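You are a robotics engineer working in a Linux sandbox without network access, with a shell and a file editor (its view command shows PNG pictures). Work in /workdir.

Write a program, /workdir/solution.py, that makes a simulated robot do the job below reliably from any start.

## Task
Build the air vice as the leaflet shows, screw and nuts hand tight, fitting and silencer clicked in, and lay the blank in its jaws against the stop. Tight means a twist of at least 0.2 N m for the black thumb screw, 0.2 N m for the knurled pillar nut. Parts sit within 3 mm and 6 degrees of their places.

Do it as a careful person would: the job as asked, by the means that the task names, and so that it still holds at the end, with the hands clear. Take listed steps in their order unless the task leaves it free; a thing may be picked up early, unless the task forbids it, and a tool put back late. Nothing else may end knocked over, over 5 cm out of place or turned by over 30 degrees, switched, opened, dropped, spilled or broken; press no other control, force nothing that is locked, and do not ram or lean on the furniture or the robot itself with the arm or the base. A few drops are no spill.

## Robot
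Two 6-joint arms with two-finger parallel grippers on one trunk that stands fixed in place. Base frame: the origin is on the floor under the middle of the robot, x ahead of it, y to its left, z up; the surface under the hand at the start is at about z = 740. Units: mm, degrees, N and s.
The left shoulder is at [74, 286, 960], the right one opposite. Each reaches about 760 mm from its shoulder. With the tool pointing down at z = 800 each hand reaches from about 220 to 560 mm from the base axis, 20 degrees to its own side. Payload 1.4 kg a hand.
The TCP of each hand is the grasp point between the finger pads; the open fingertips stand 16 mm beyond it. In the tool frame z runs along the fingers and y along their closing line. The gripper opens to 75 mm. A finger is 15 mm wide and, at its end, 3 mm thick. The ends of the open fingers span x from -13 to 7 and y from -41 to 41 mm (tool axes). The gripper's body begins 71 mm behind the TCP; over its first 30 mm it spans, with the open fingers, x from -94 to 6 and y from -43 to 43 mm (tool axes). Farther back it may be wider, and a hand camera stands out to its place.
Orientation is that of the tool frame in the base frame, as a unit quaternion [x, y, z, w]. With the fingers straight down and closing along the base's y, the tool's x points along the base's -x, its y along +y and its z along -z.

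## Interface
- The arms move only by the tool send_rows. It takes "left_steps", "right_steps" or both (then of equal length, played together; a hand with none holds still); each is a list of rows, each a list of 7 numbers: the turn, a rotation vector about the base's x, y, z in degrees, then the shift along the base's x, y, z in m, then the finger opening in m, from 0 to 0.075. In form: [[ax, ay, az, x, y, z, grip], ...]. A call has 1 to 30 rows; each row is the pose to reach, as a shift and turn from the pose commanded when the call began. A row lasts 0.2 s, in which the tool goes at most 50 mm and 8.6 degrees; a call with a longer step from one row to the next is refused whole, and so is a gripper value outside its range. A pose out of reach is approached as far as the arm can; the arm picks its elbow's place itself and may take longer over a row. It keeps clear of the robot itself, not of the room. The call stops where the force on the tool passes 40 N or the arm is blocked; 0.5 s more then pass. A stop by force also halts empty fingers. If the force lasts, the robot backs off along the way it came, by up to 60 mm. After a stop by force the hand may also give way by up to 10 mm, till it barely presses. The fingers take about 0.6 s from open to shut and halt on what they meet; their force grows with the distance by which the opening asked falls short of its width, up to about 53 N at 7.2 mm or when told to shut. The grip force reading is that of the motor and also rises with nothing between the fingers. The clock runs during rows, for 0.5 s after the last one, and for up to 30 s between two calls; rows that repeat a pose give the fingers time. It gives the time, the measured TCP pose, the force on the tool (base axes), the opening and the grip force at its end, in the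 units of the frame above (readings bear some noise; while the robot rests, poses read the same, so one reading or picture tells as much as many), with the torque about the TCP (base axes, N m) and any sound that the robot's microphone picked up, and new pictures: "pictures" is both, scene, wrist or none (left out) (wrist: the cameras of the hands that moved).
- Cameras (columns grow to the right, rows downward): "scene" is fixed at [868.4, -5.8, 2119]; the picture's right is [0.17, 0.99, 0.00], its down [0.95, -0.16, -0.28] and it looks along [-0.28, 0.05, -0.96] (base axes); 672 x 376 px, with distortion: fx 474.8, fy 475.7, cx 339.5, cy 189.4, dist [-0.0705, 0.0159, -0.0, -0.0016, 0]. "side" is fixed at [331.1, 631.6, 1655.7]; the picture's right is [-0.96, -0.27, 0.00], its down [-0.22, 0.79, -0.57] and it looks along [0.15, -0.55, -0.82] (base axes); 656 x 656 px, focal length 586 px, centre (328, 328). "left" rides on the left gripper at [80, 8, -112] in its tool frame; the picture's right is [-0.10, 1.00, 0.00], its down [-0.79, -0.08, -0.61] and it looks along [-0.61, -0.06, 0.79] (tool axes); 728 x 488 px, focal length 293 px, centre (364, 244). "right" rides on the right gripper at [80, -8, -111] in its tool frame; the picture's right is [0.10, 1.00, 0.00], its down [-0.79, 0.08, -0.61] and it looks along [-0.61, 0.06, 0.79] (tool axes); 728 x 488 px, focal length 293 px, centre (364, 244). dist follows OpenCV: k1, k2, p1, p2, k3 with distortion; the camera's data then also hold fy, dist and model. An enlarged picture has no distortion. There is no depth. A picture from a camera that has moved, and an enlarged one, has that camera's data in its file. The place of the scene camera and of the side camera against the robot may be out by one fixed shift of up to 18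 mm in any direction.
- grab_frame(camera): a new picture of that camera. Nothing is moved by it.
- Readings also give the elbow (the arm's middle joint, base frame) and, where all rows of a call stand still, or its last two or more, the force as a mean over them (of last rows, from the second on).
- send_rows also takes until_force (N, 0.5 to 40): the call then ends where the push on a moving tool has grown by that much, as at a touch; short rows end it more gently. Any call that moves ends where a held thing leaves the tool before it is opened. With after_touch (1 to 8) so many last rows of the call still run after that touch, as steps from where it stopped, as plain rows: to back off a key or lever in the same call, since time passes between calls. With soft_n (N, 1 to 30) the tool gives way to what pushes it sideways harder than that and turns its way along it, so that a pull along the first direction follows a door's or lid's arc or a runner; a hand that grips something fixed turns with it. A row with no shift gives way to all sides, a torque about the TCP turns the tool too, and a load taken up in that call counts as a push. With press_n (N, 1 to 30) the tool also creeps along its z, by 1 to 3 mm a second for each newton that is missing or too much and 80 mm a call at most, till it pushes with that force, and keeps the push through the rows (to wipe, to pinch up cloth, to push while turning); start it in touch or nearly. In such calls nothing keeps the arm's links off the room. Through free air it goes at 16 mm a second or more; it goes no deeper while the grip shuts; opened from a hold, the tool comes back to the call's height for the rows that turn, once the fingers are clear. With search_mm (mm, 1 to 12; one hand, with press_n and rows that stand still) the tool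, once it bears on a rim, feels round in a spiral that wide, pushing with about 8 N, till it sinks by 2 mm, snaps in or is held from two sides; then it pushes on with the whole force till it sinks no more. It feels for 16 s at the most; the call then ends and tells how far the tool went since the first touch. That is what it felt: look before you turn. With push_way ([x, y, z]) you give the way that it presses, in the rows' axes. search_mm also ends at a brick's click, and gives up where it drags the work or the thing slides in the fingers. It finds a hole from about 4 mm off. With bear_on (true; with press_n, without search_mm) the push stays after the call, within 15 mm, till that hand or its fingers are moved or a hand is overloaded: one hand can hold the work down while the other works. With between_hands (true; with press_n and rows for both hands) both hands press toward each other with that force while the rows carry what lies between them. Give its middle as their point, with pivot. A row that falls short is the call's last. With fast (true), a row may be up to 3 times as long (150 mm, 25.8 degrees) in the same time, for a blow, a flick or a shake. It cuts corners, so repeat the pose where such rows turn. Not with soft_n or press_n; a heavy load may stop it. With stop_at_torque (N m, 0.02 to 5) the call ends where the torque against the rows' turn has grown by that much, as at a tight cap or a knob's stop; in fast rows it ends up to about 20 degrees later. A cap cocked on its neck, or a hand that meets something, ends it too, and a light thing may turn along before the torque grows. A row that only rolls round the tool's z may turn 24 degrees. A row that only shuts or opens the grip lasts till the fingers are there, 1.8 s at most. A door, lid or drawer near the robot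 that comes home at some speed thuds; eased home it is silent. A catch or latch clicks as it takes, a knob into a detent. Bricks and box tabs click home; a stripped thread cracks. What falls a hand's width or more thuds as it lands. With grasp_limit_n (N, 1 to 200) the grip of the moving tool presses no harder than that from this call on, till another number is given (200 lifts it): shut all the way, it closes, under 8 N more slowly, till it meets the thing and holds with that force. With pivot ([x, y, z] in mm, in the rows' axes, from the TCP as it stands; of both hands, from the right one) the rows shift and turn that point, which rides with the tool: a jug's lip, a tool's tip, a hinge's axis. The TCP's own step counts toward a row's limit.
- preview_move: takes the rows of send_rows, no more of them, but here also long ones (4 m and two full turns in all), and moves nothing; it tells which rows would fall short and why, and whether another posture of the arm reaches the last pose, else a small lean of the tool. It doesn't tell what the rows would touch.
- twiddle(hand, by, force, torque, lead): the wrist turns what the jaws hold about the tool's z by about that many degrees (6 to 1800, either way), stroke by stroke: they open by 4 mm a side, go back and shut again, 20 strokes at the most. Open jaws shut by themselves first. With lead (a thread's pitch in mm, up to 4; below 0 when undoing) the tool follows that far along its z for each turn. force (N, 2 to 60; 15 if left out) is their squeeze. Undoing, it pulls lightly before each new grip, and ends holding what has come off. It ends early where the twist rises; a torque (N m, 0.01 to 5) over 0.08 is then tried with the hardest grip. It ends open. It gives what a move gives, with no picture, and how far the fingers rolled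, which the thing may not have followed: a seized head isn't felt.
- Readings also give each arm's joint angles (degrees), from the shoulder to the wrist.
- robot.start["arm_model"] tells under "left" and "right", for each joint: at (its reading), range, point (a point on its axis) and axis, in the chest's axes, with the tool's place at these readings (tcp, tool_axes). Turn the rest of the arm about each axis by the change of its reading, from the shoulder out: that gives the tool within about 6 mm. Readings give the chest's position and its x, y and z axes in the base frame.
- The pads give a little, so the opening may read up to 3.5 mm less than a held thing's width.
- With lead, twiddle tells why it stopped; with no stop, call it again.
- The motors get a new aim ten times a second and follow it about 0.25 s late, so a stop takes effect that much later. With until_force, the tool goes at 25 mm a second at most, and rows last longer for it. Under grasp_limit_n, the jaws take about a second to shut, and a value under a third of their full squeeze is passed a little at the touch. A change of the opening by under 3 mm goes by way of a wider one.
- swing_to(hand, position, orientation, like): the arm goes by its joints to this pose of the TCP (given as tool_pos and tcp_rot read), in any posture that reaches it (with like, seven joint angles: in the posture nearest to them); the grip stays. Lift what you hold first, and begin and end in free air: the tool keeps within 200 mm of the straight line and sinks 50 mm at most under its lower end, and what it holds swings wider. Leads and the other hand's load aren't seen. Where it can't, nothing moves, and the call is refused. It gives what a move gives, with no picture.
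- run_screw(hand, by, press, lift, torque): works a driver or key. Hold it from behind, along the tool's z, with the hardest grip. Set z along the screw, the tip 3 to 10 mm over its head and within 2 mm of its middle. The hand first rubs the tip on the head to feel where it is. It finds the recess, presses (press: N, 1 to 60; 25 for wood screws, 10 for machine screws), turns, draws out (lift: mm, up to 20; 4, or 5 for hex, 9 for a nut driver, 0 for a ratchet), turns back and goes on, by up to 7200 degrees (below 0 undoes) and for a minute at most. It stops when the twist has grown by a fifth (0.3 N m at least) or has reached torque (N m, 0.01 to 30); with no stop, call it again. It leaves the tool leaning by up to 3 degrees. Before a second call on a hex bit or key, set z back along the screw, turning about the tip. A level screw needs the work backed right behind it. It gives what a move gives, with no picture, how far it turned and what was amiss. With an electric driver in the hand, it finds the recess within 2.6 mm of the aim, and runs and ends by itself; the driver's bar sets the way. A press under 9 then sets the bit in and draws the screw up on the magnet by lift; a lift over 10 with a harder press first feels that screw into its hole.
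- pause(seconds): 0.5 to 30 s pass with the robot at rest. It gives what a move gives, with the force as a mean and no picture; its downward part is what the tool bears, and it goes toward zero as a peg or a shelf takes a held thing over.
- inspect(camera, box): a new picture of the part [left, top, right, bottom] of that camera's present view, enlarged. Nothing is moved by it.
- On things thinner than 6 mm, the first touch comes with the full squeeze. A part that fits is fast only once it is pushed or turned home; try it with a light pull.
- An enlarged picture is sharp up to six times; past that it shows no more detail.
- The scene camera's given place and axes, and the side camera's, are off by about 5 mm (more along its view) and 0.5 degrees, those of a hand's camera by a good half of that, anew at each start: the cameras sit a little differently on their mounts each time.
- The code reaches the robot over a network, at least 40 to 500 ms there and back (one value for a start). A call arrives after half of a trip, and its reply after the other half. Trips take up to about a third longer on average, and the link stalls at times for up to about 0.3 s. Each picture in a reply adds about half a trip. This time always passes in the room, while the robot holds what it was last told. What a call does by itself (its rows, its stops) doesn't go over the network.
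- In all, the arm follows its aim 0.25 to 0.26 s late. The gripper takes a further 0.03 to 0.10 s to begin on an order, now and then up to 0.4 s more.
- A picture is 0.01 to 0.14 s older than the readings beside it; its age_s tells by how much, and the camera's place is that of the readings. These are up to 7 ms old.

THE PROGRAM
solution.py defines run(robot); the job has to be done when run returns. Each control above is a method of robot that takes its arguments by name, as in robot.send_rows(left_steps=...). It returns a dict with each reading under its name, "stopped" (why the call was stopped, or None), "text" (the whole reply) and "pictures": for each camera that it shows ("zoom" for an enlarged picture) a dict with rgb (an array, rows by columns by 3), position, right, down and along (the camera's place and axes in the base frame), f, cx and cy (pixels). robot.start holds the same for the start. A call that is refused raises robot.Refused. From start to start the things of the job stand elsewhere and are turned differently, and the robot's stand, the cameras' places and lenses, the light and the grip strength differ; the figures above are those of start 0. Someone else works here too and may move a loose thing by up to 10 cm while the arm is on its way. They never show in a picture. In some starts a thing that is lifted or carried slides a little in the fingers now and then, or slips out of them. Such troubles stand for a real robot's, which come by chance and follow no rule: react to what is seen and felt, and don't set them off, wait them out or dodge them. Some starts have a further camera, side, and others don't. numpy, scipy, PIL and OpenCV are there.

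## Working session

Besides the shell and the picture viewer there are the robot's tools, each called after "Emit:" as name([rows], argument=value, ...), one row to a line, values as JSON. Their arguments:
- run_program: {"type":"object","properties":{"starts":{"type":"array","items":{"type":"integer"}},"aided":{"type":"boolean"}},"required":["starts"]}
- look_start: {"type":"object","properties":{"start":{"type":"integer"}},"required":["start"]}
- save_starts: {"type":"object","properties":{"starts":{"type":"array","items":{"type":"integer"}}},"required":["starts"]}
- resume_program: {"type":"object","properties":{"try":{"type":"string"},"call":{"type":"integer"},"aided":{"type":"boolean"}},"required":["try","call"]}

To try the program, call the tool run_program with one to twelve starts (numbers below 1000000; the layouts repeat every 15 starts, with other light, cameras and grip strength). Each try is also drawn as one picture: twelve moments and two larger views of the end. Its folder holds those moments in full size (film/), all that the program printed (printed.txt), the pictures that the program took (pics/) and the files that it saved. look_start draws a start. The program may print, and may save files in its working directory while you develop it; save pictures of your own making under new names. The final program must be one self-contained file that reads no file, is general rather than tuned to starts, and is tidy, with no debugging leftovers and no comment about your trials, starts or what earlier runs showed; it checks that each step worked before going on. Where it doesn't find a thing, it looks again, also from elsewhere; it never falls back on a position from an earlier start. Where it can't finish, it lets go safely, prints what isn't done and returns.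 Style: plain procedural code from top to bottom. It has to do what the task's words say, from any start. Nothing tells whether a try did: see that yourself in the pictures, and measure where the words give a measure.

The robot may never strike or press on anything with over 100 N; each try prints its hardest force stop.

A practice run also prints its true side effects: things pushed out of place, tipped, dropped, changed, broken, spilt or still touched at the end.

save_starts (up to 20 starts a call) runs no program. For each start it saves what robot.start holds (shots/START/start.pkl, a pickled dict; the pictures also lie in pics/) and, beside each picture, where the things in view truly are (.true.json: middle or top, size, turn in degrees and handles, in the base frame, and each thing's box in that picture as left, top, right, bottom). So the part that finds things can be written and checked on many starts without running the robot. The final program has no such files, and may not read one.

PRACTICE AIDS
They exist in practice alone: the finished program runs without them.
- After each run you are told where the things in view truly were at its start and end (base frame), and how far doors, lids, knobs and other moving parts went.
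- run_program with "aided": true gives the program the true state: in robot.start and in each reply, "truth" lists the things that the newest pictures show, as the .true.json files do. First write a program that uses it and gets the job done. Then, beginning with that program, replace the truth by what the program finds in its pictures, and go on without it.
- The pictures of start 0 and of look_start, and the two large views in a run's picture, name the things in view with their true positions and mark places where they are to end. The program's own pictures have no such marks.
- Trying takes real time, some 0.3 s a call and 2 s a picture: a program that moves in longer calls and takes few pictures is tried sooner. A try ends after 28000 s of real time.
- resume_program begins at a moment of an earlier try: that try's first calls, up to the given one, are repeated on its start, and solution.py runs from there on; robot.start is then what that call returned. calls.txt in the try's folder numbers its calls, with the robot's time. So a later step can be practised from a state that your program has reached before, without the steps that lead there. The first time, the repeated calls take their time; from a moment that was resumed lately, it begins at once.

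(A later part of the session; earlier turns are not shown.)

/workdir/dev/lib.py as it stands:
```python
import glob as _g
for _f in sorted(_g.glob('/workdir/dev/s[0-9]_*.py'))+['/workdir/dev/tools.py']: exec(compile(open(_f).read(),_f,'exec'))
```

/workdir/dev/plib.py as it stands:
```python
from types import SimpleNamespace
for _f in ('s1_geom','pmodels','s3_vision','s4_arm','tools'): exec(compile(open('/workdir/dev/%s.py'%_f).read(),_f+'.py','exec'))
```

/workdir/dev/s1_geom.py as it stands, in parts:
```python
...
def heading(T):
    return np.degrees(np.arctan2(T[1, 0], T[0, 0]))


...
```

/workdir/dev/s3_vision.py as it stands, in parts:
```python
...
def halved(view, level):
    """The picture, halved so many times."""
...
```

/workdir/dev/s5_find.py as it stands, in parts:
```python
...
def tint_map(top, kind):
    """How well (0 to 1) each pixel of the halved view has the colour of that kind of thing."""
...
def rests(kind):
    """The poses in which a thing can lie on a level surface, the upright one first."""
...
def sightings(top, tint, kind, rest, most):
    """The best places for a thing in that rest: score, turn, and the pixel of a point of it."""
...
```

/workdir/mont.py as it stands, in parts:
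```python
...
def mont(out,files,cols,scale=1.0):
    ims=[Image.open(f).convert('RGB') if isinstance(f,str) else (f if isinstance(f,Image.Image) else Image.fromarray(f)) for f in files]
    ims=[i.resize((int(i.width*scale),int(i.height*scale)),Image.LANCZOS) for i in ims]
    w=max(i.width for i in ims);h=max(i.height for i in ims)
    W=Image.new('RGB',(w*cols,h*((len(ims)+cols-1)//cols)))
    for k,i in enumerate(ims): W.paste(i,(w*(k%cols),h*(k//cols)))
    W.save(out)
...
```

View /workdir/v/leaf.png

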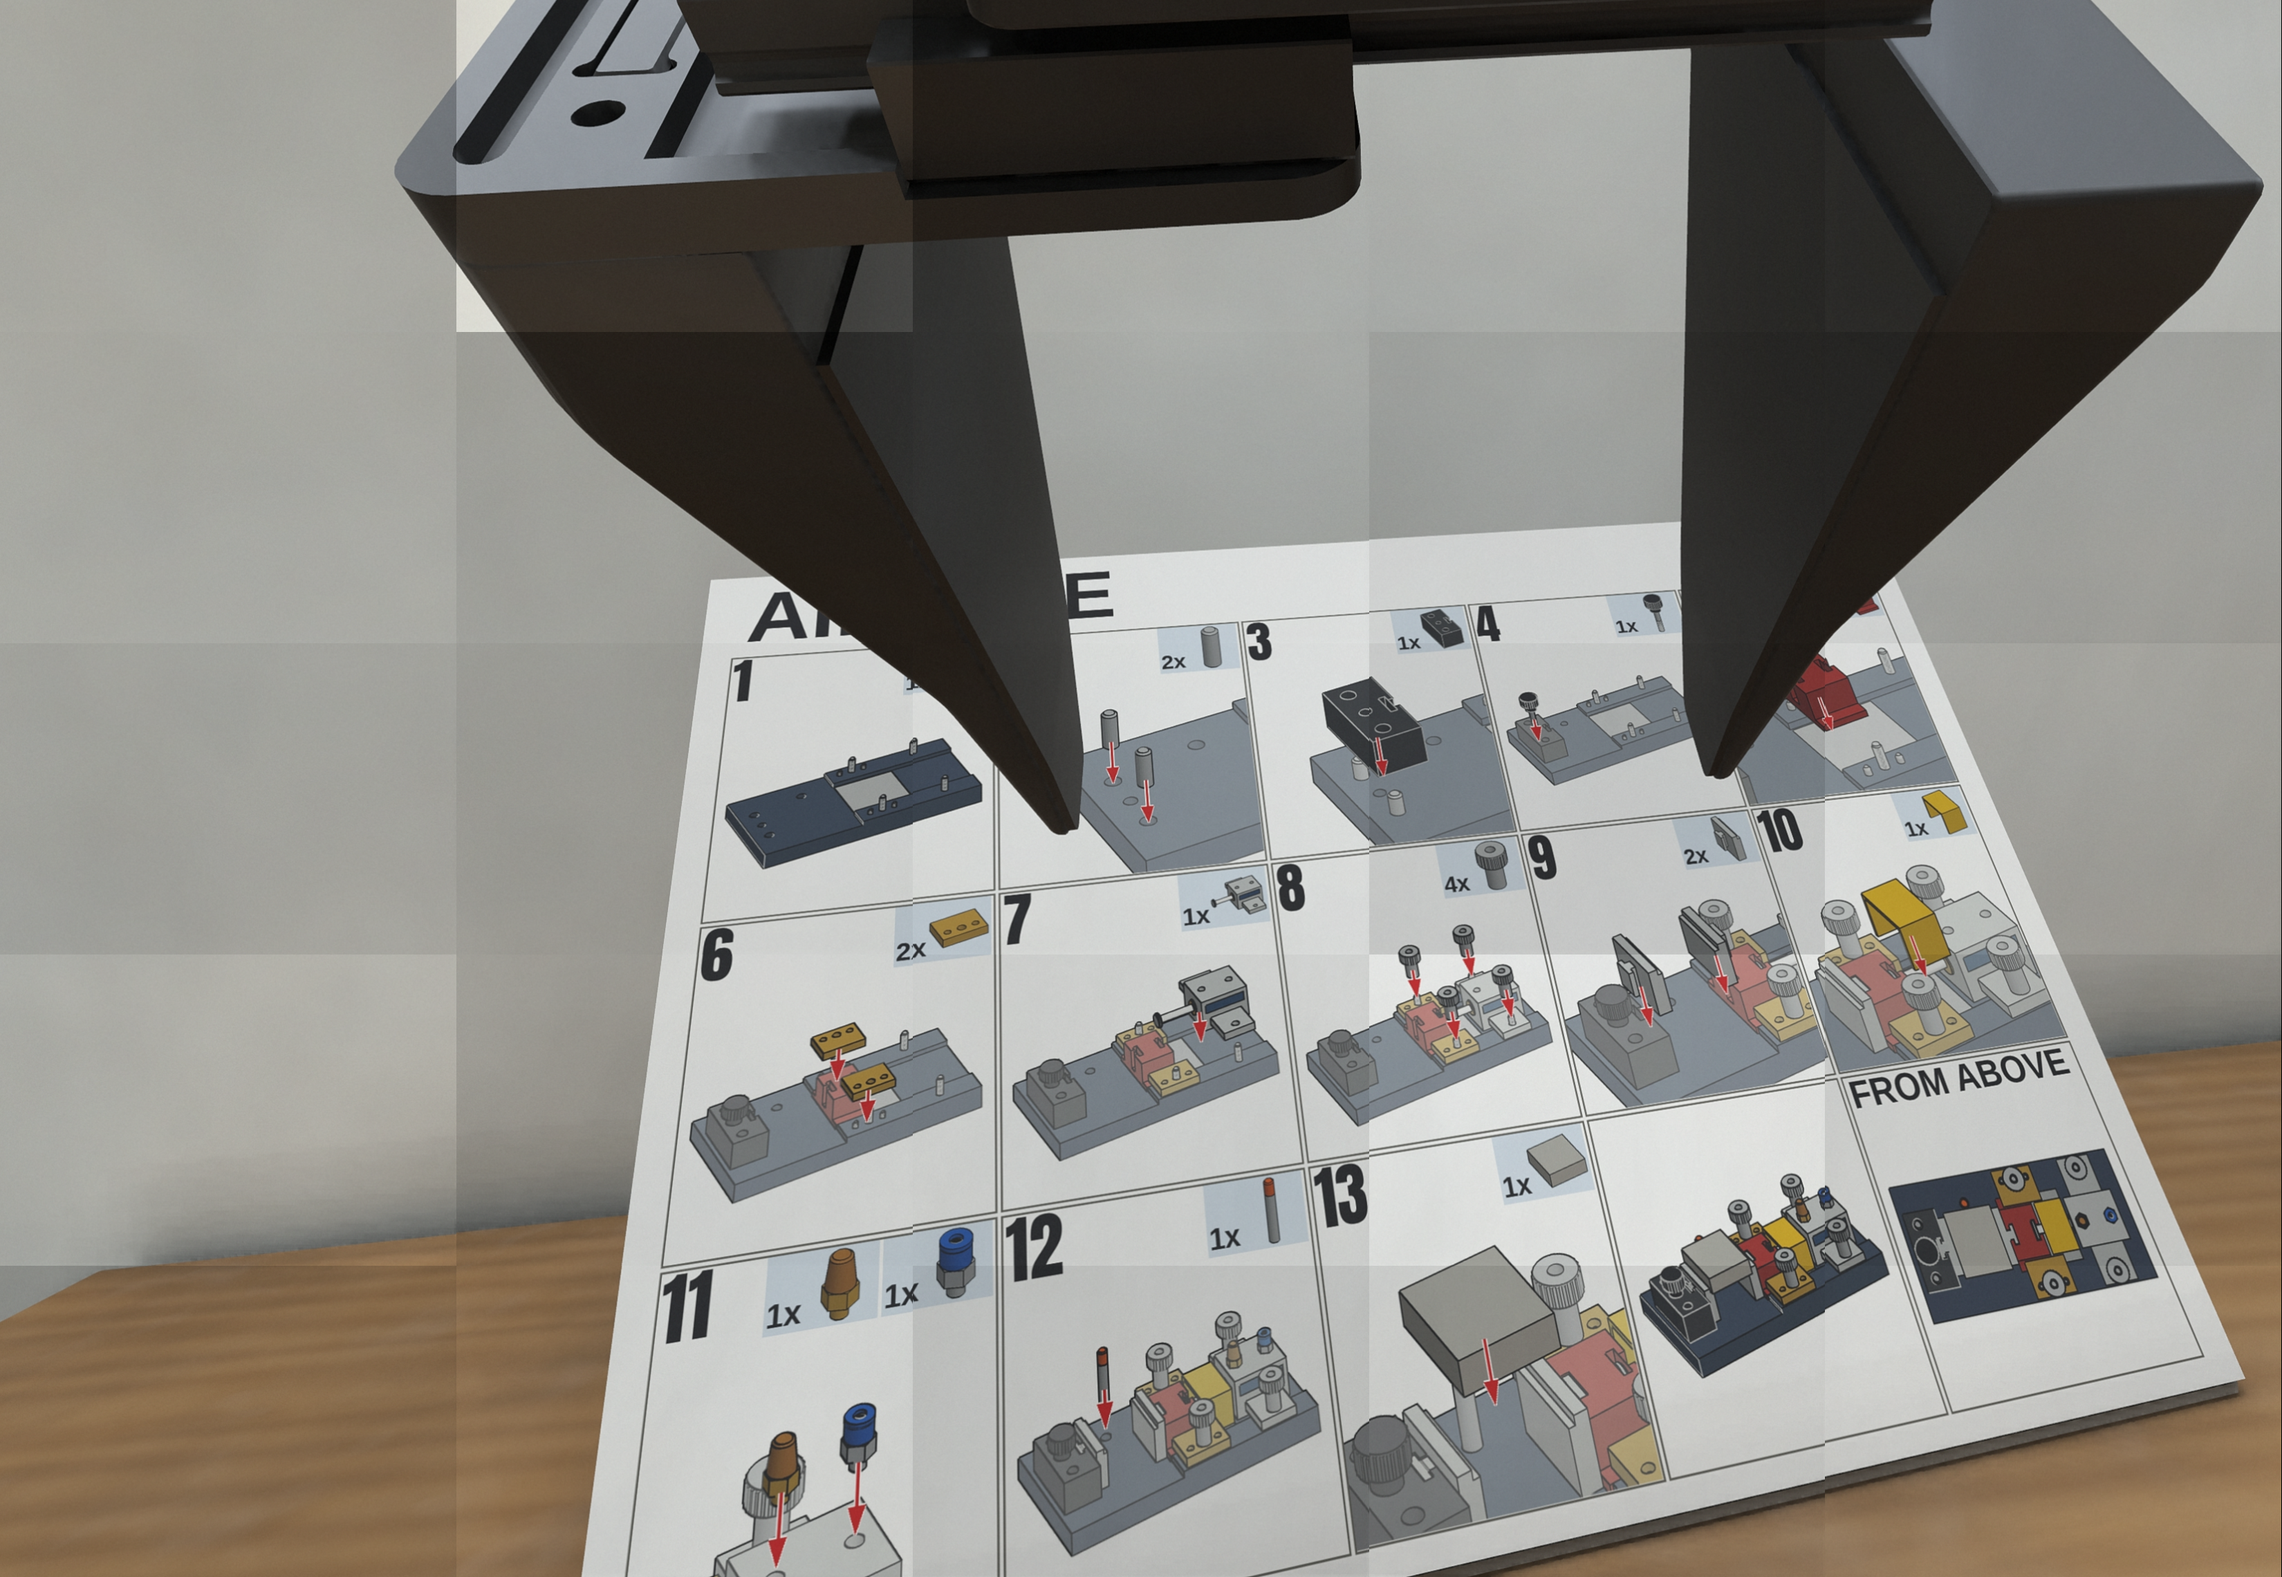

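View /workdir/v/s1.png

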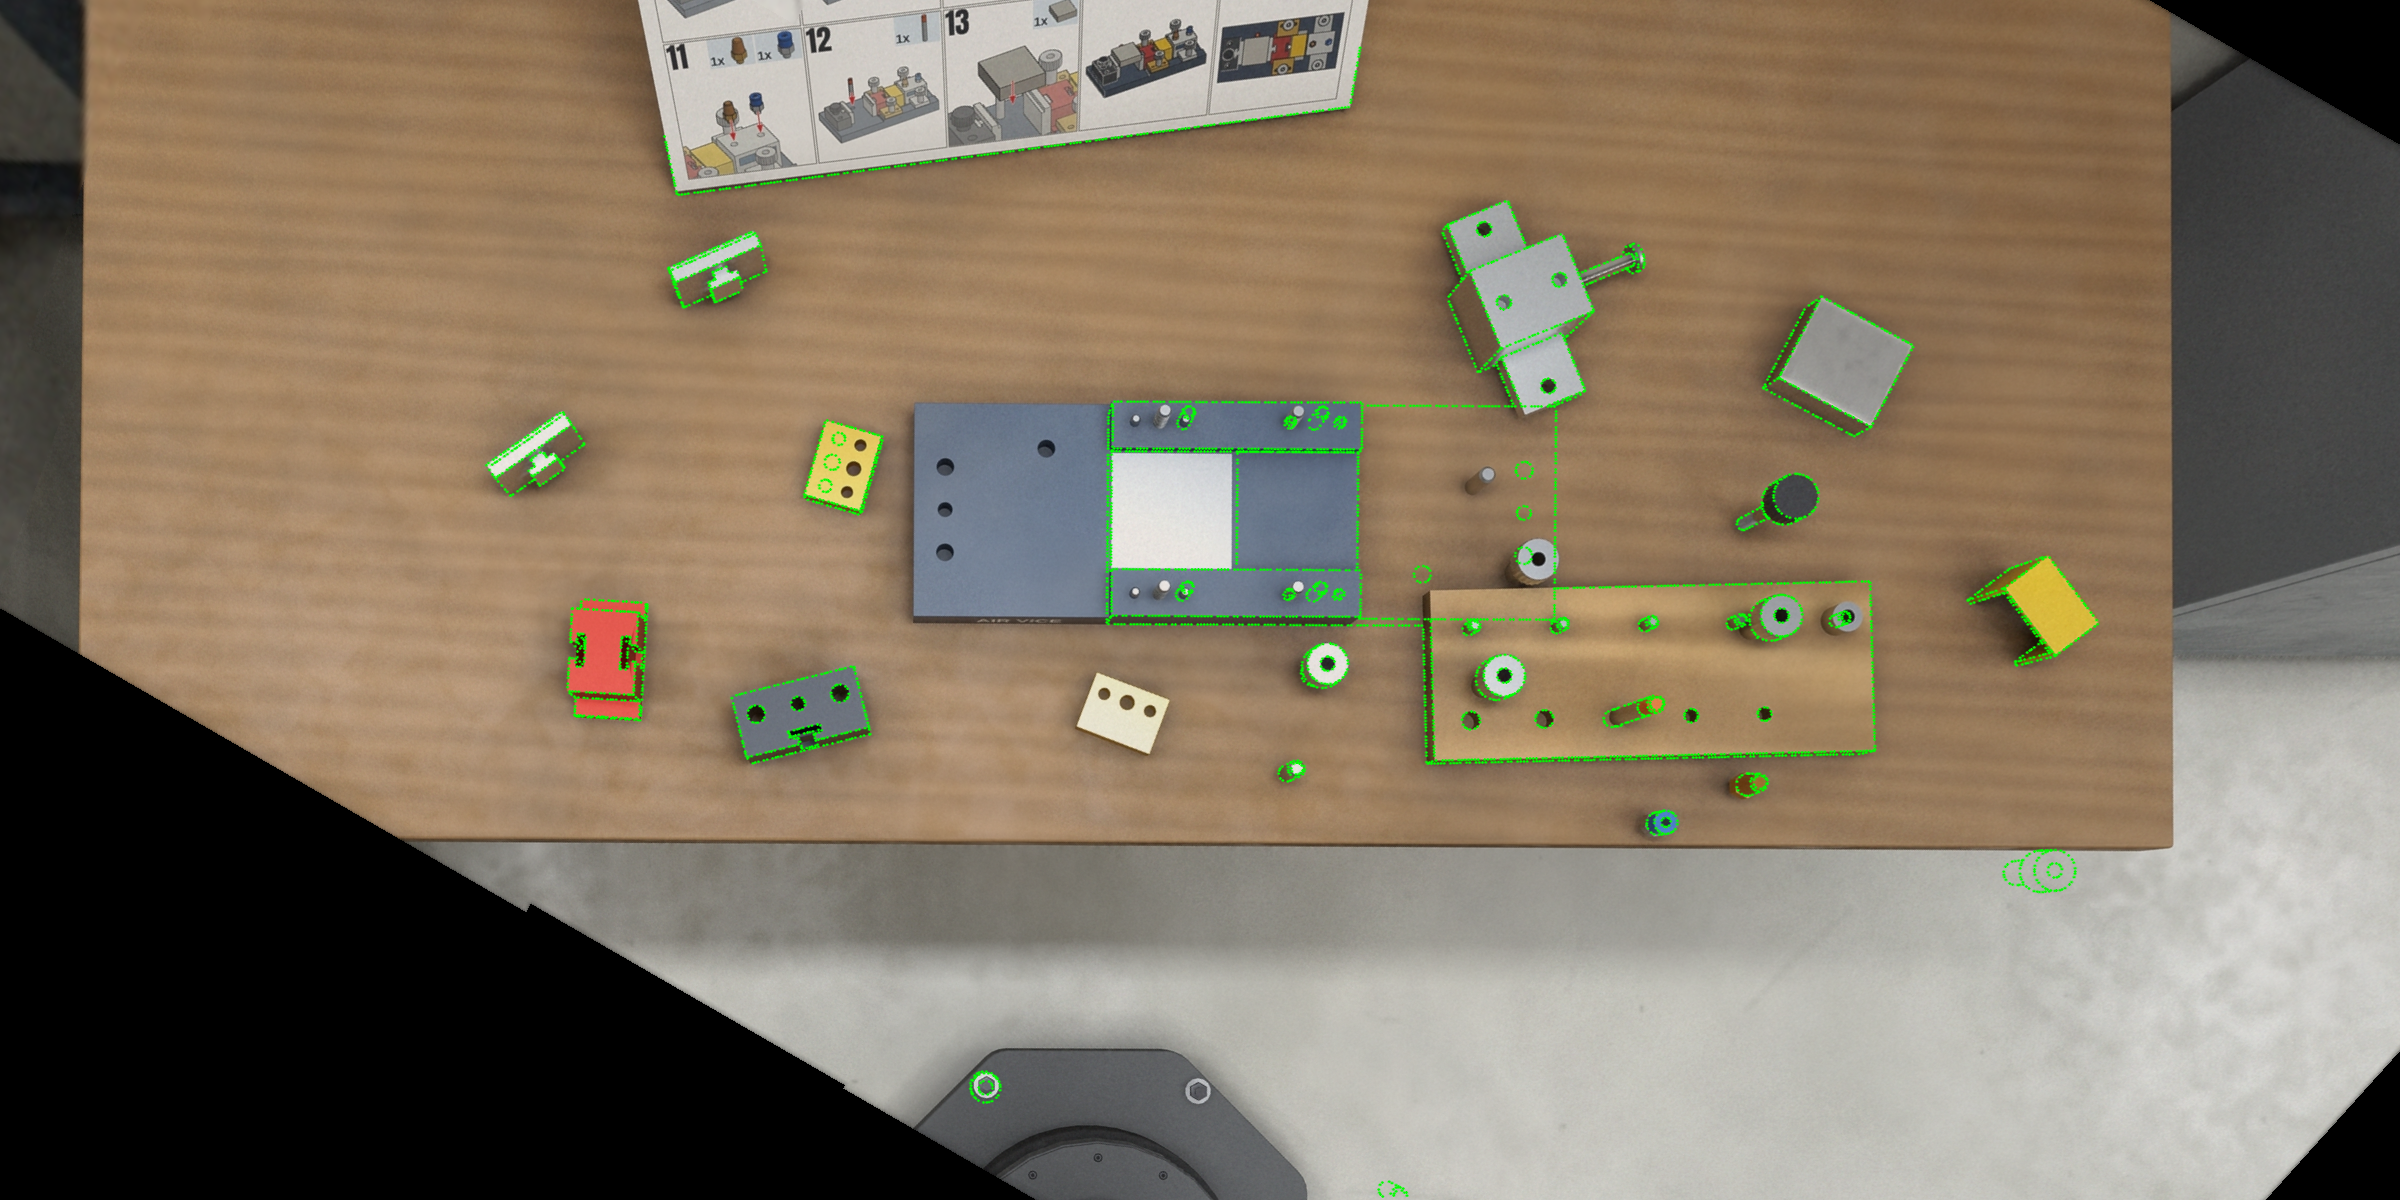

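```bash
cd /workdir/dev && cat o1.py; cat > f2.py <<'E'
from lib import *
TOPS=pickle.load(open('TOPS.pkl','rb'))
top=TOPS[1]
t=tint_map(top,'base')
for s in sightings(top,t,'base',rests('base')[0],8): print(round(s[0],3),round(heading(s[1])),s[3])
ims=[]
for i in range(12):
    top=TOPS[i]; t=tint_map(top,'table'); im=halved(top,1).astype(np.uint8).copy(); im[...,2]=np.where(t>.2,255,im[...,2]); ims.append(im); top['cache'].clear()
mont('../v/m.png',ims,3,.5)
E
python f2.py; cat ../mont.py
```

```text
from plib import *
def mosaic(pics,z,lim,s):
    y=np.arange(lim[3],lim[2],-1/s); x=np.arange(lim[1],lim[0],-1/s); P=np.full((len(x),len(y),3),float(z)); P[...,0]=x[:,None]; P[...,1]=y[None]
    out=np.zeros(P.shape,np.uint8)
    for p in pics:
        v=make_view(p); at=project(v,P)[0].astype(np.float32); k=(at>0).all(2)&(at<v['size']-1).all(2)
        out[k]=cv2.remap(v['image'],at,None,cv2.INTER_LINEAR)[k]
    for X in range(0,lim[1],100): u=int((lim[1]-X)*s); cv2.line(out,(0,u),(12,u),(255,0,0)); cv2.putText(out,str(X),(14,u+4),0,.35,(255,0,0))
    for Y in range(-800,801,200): u=int((lim[3]-Y)*s); cv2.line(out,(u,0),(u,12),(255,0,0)); cv2.putText(out,str(Y),(u-10,24),0,.35,(255,0,0))
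    return out
if __name__=='__main__':
    mont('../v/a.png',[mosaic(pickle.load(open(f'../runs/007_start{i}/D.pkl','rb'))['scene'],740,(50,1050,-850,850),.39) for i in range(12)],3,1)
0.464 -90 [1162.  514.]
0.312 90 [1114.  504.]
0.29 -90 [1194.  512.]
0.283 89 [1304.  506.]
0.282 -90 [1142.  512.]
0.266 -91 [1234.  512.]
0.258 -90 [1214.  514.]
0.245 -90 [1088.  512.]
import sys
from PIL import Image
def mont(out,files,cols,scale=1.0):
    ims=[Image.open(f).convert('RGB') if isinstance(f,str) else (f if isinstance(f,Image.Image) else Image.fromarray(f)) for f in files]
    ims=[i.resize((int(i.width*scale),int(i.height*scale)),Image.LANCZOS) for i in ims]
    w=max(i.width for i in ims);h=max(i.height for i in ims)
    W=Image.new('RGB',(w*cols,h*((len(ims)+cols-1)//cols)))
    for k,i in enumerate(ims): W.paste(i,(w*(k%cols),h*(k//cols)))
    W.save(out)
if __name__=='__main__':
    mont(sys.argv[1],sys.argv[4:],int(sys.argv[2]),float(sys.argv[3]))
```

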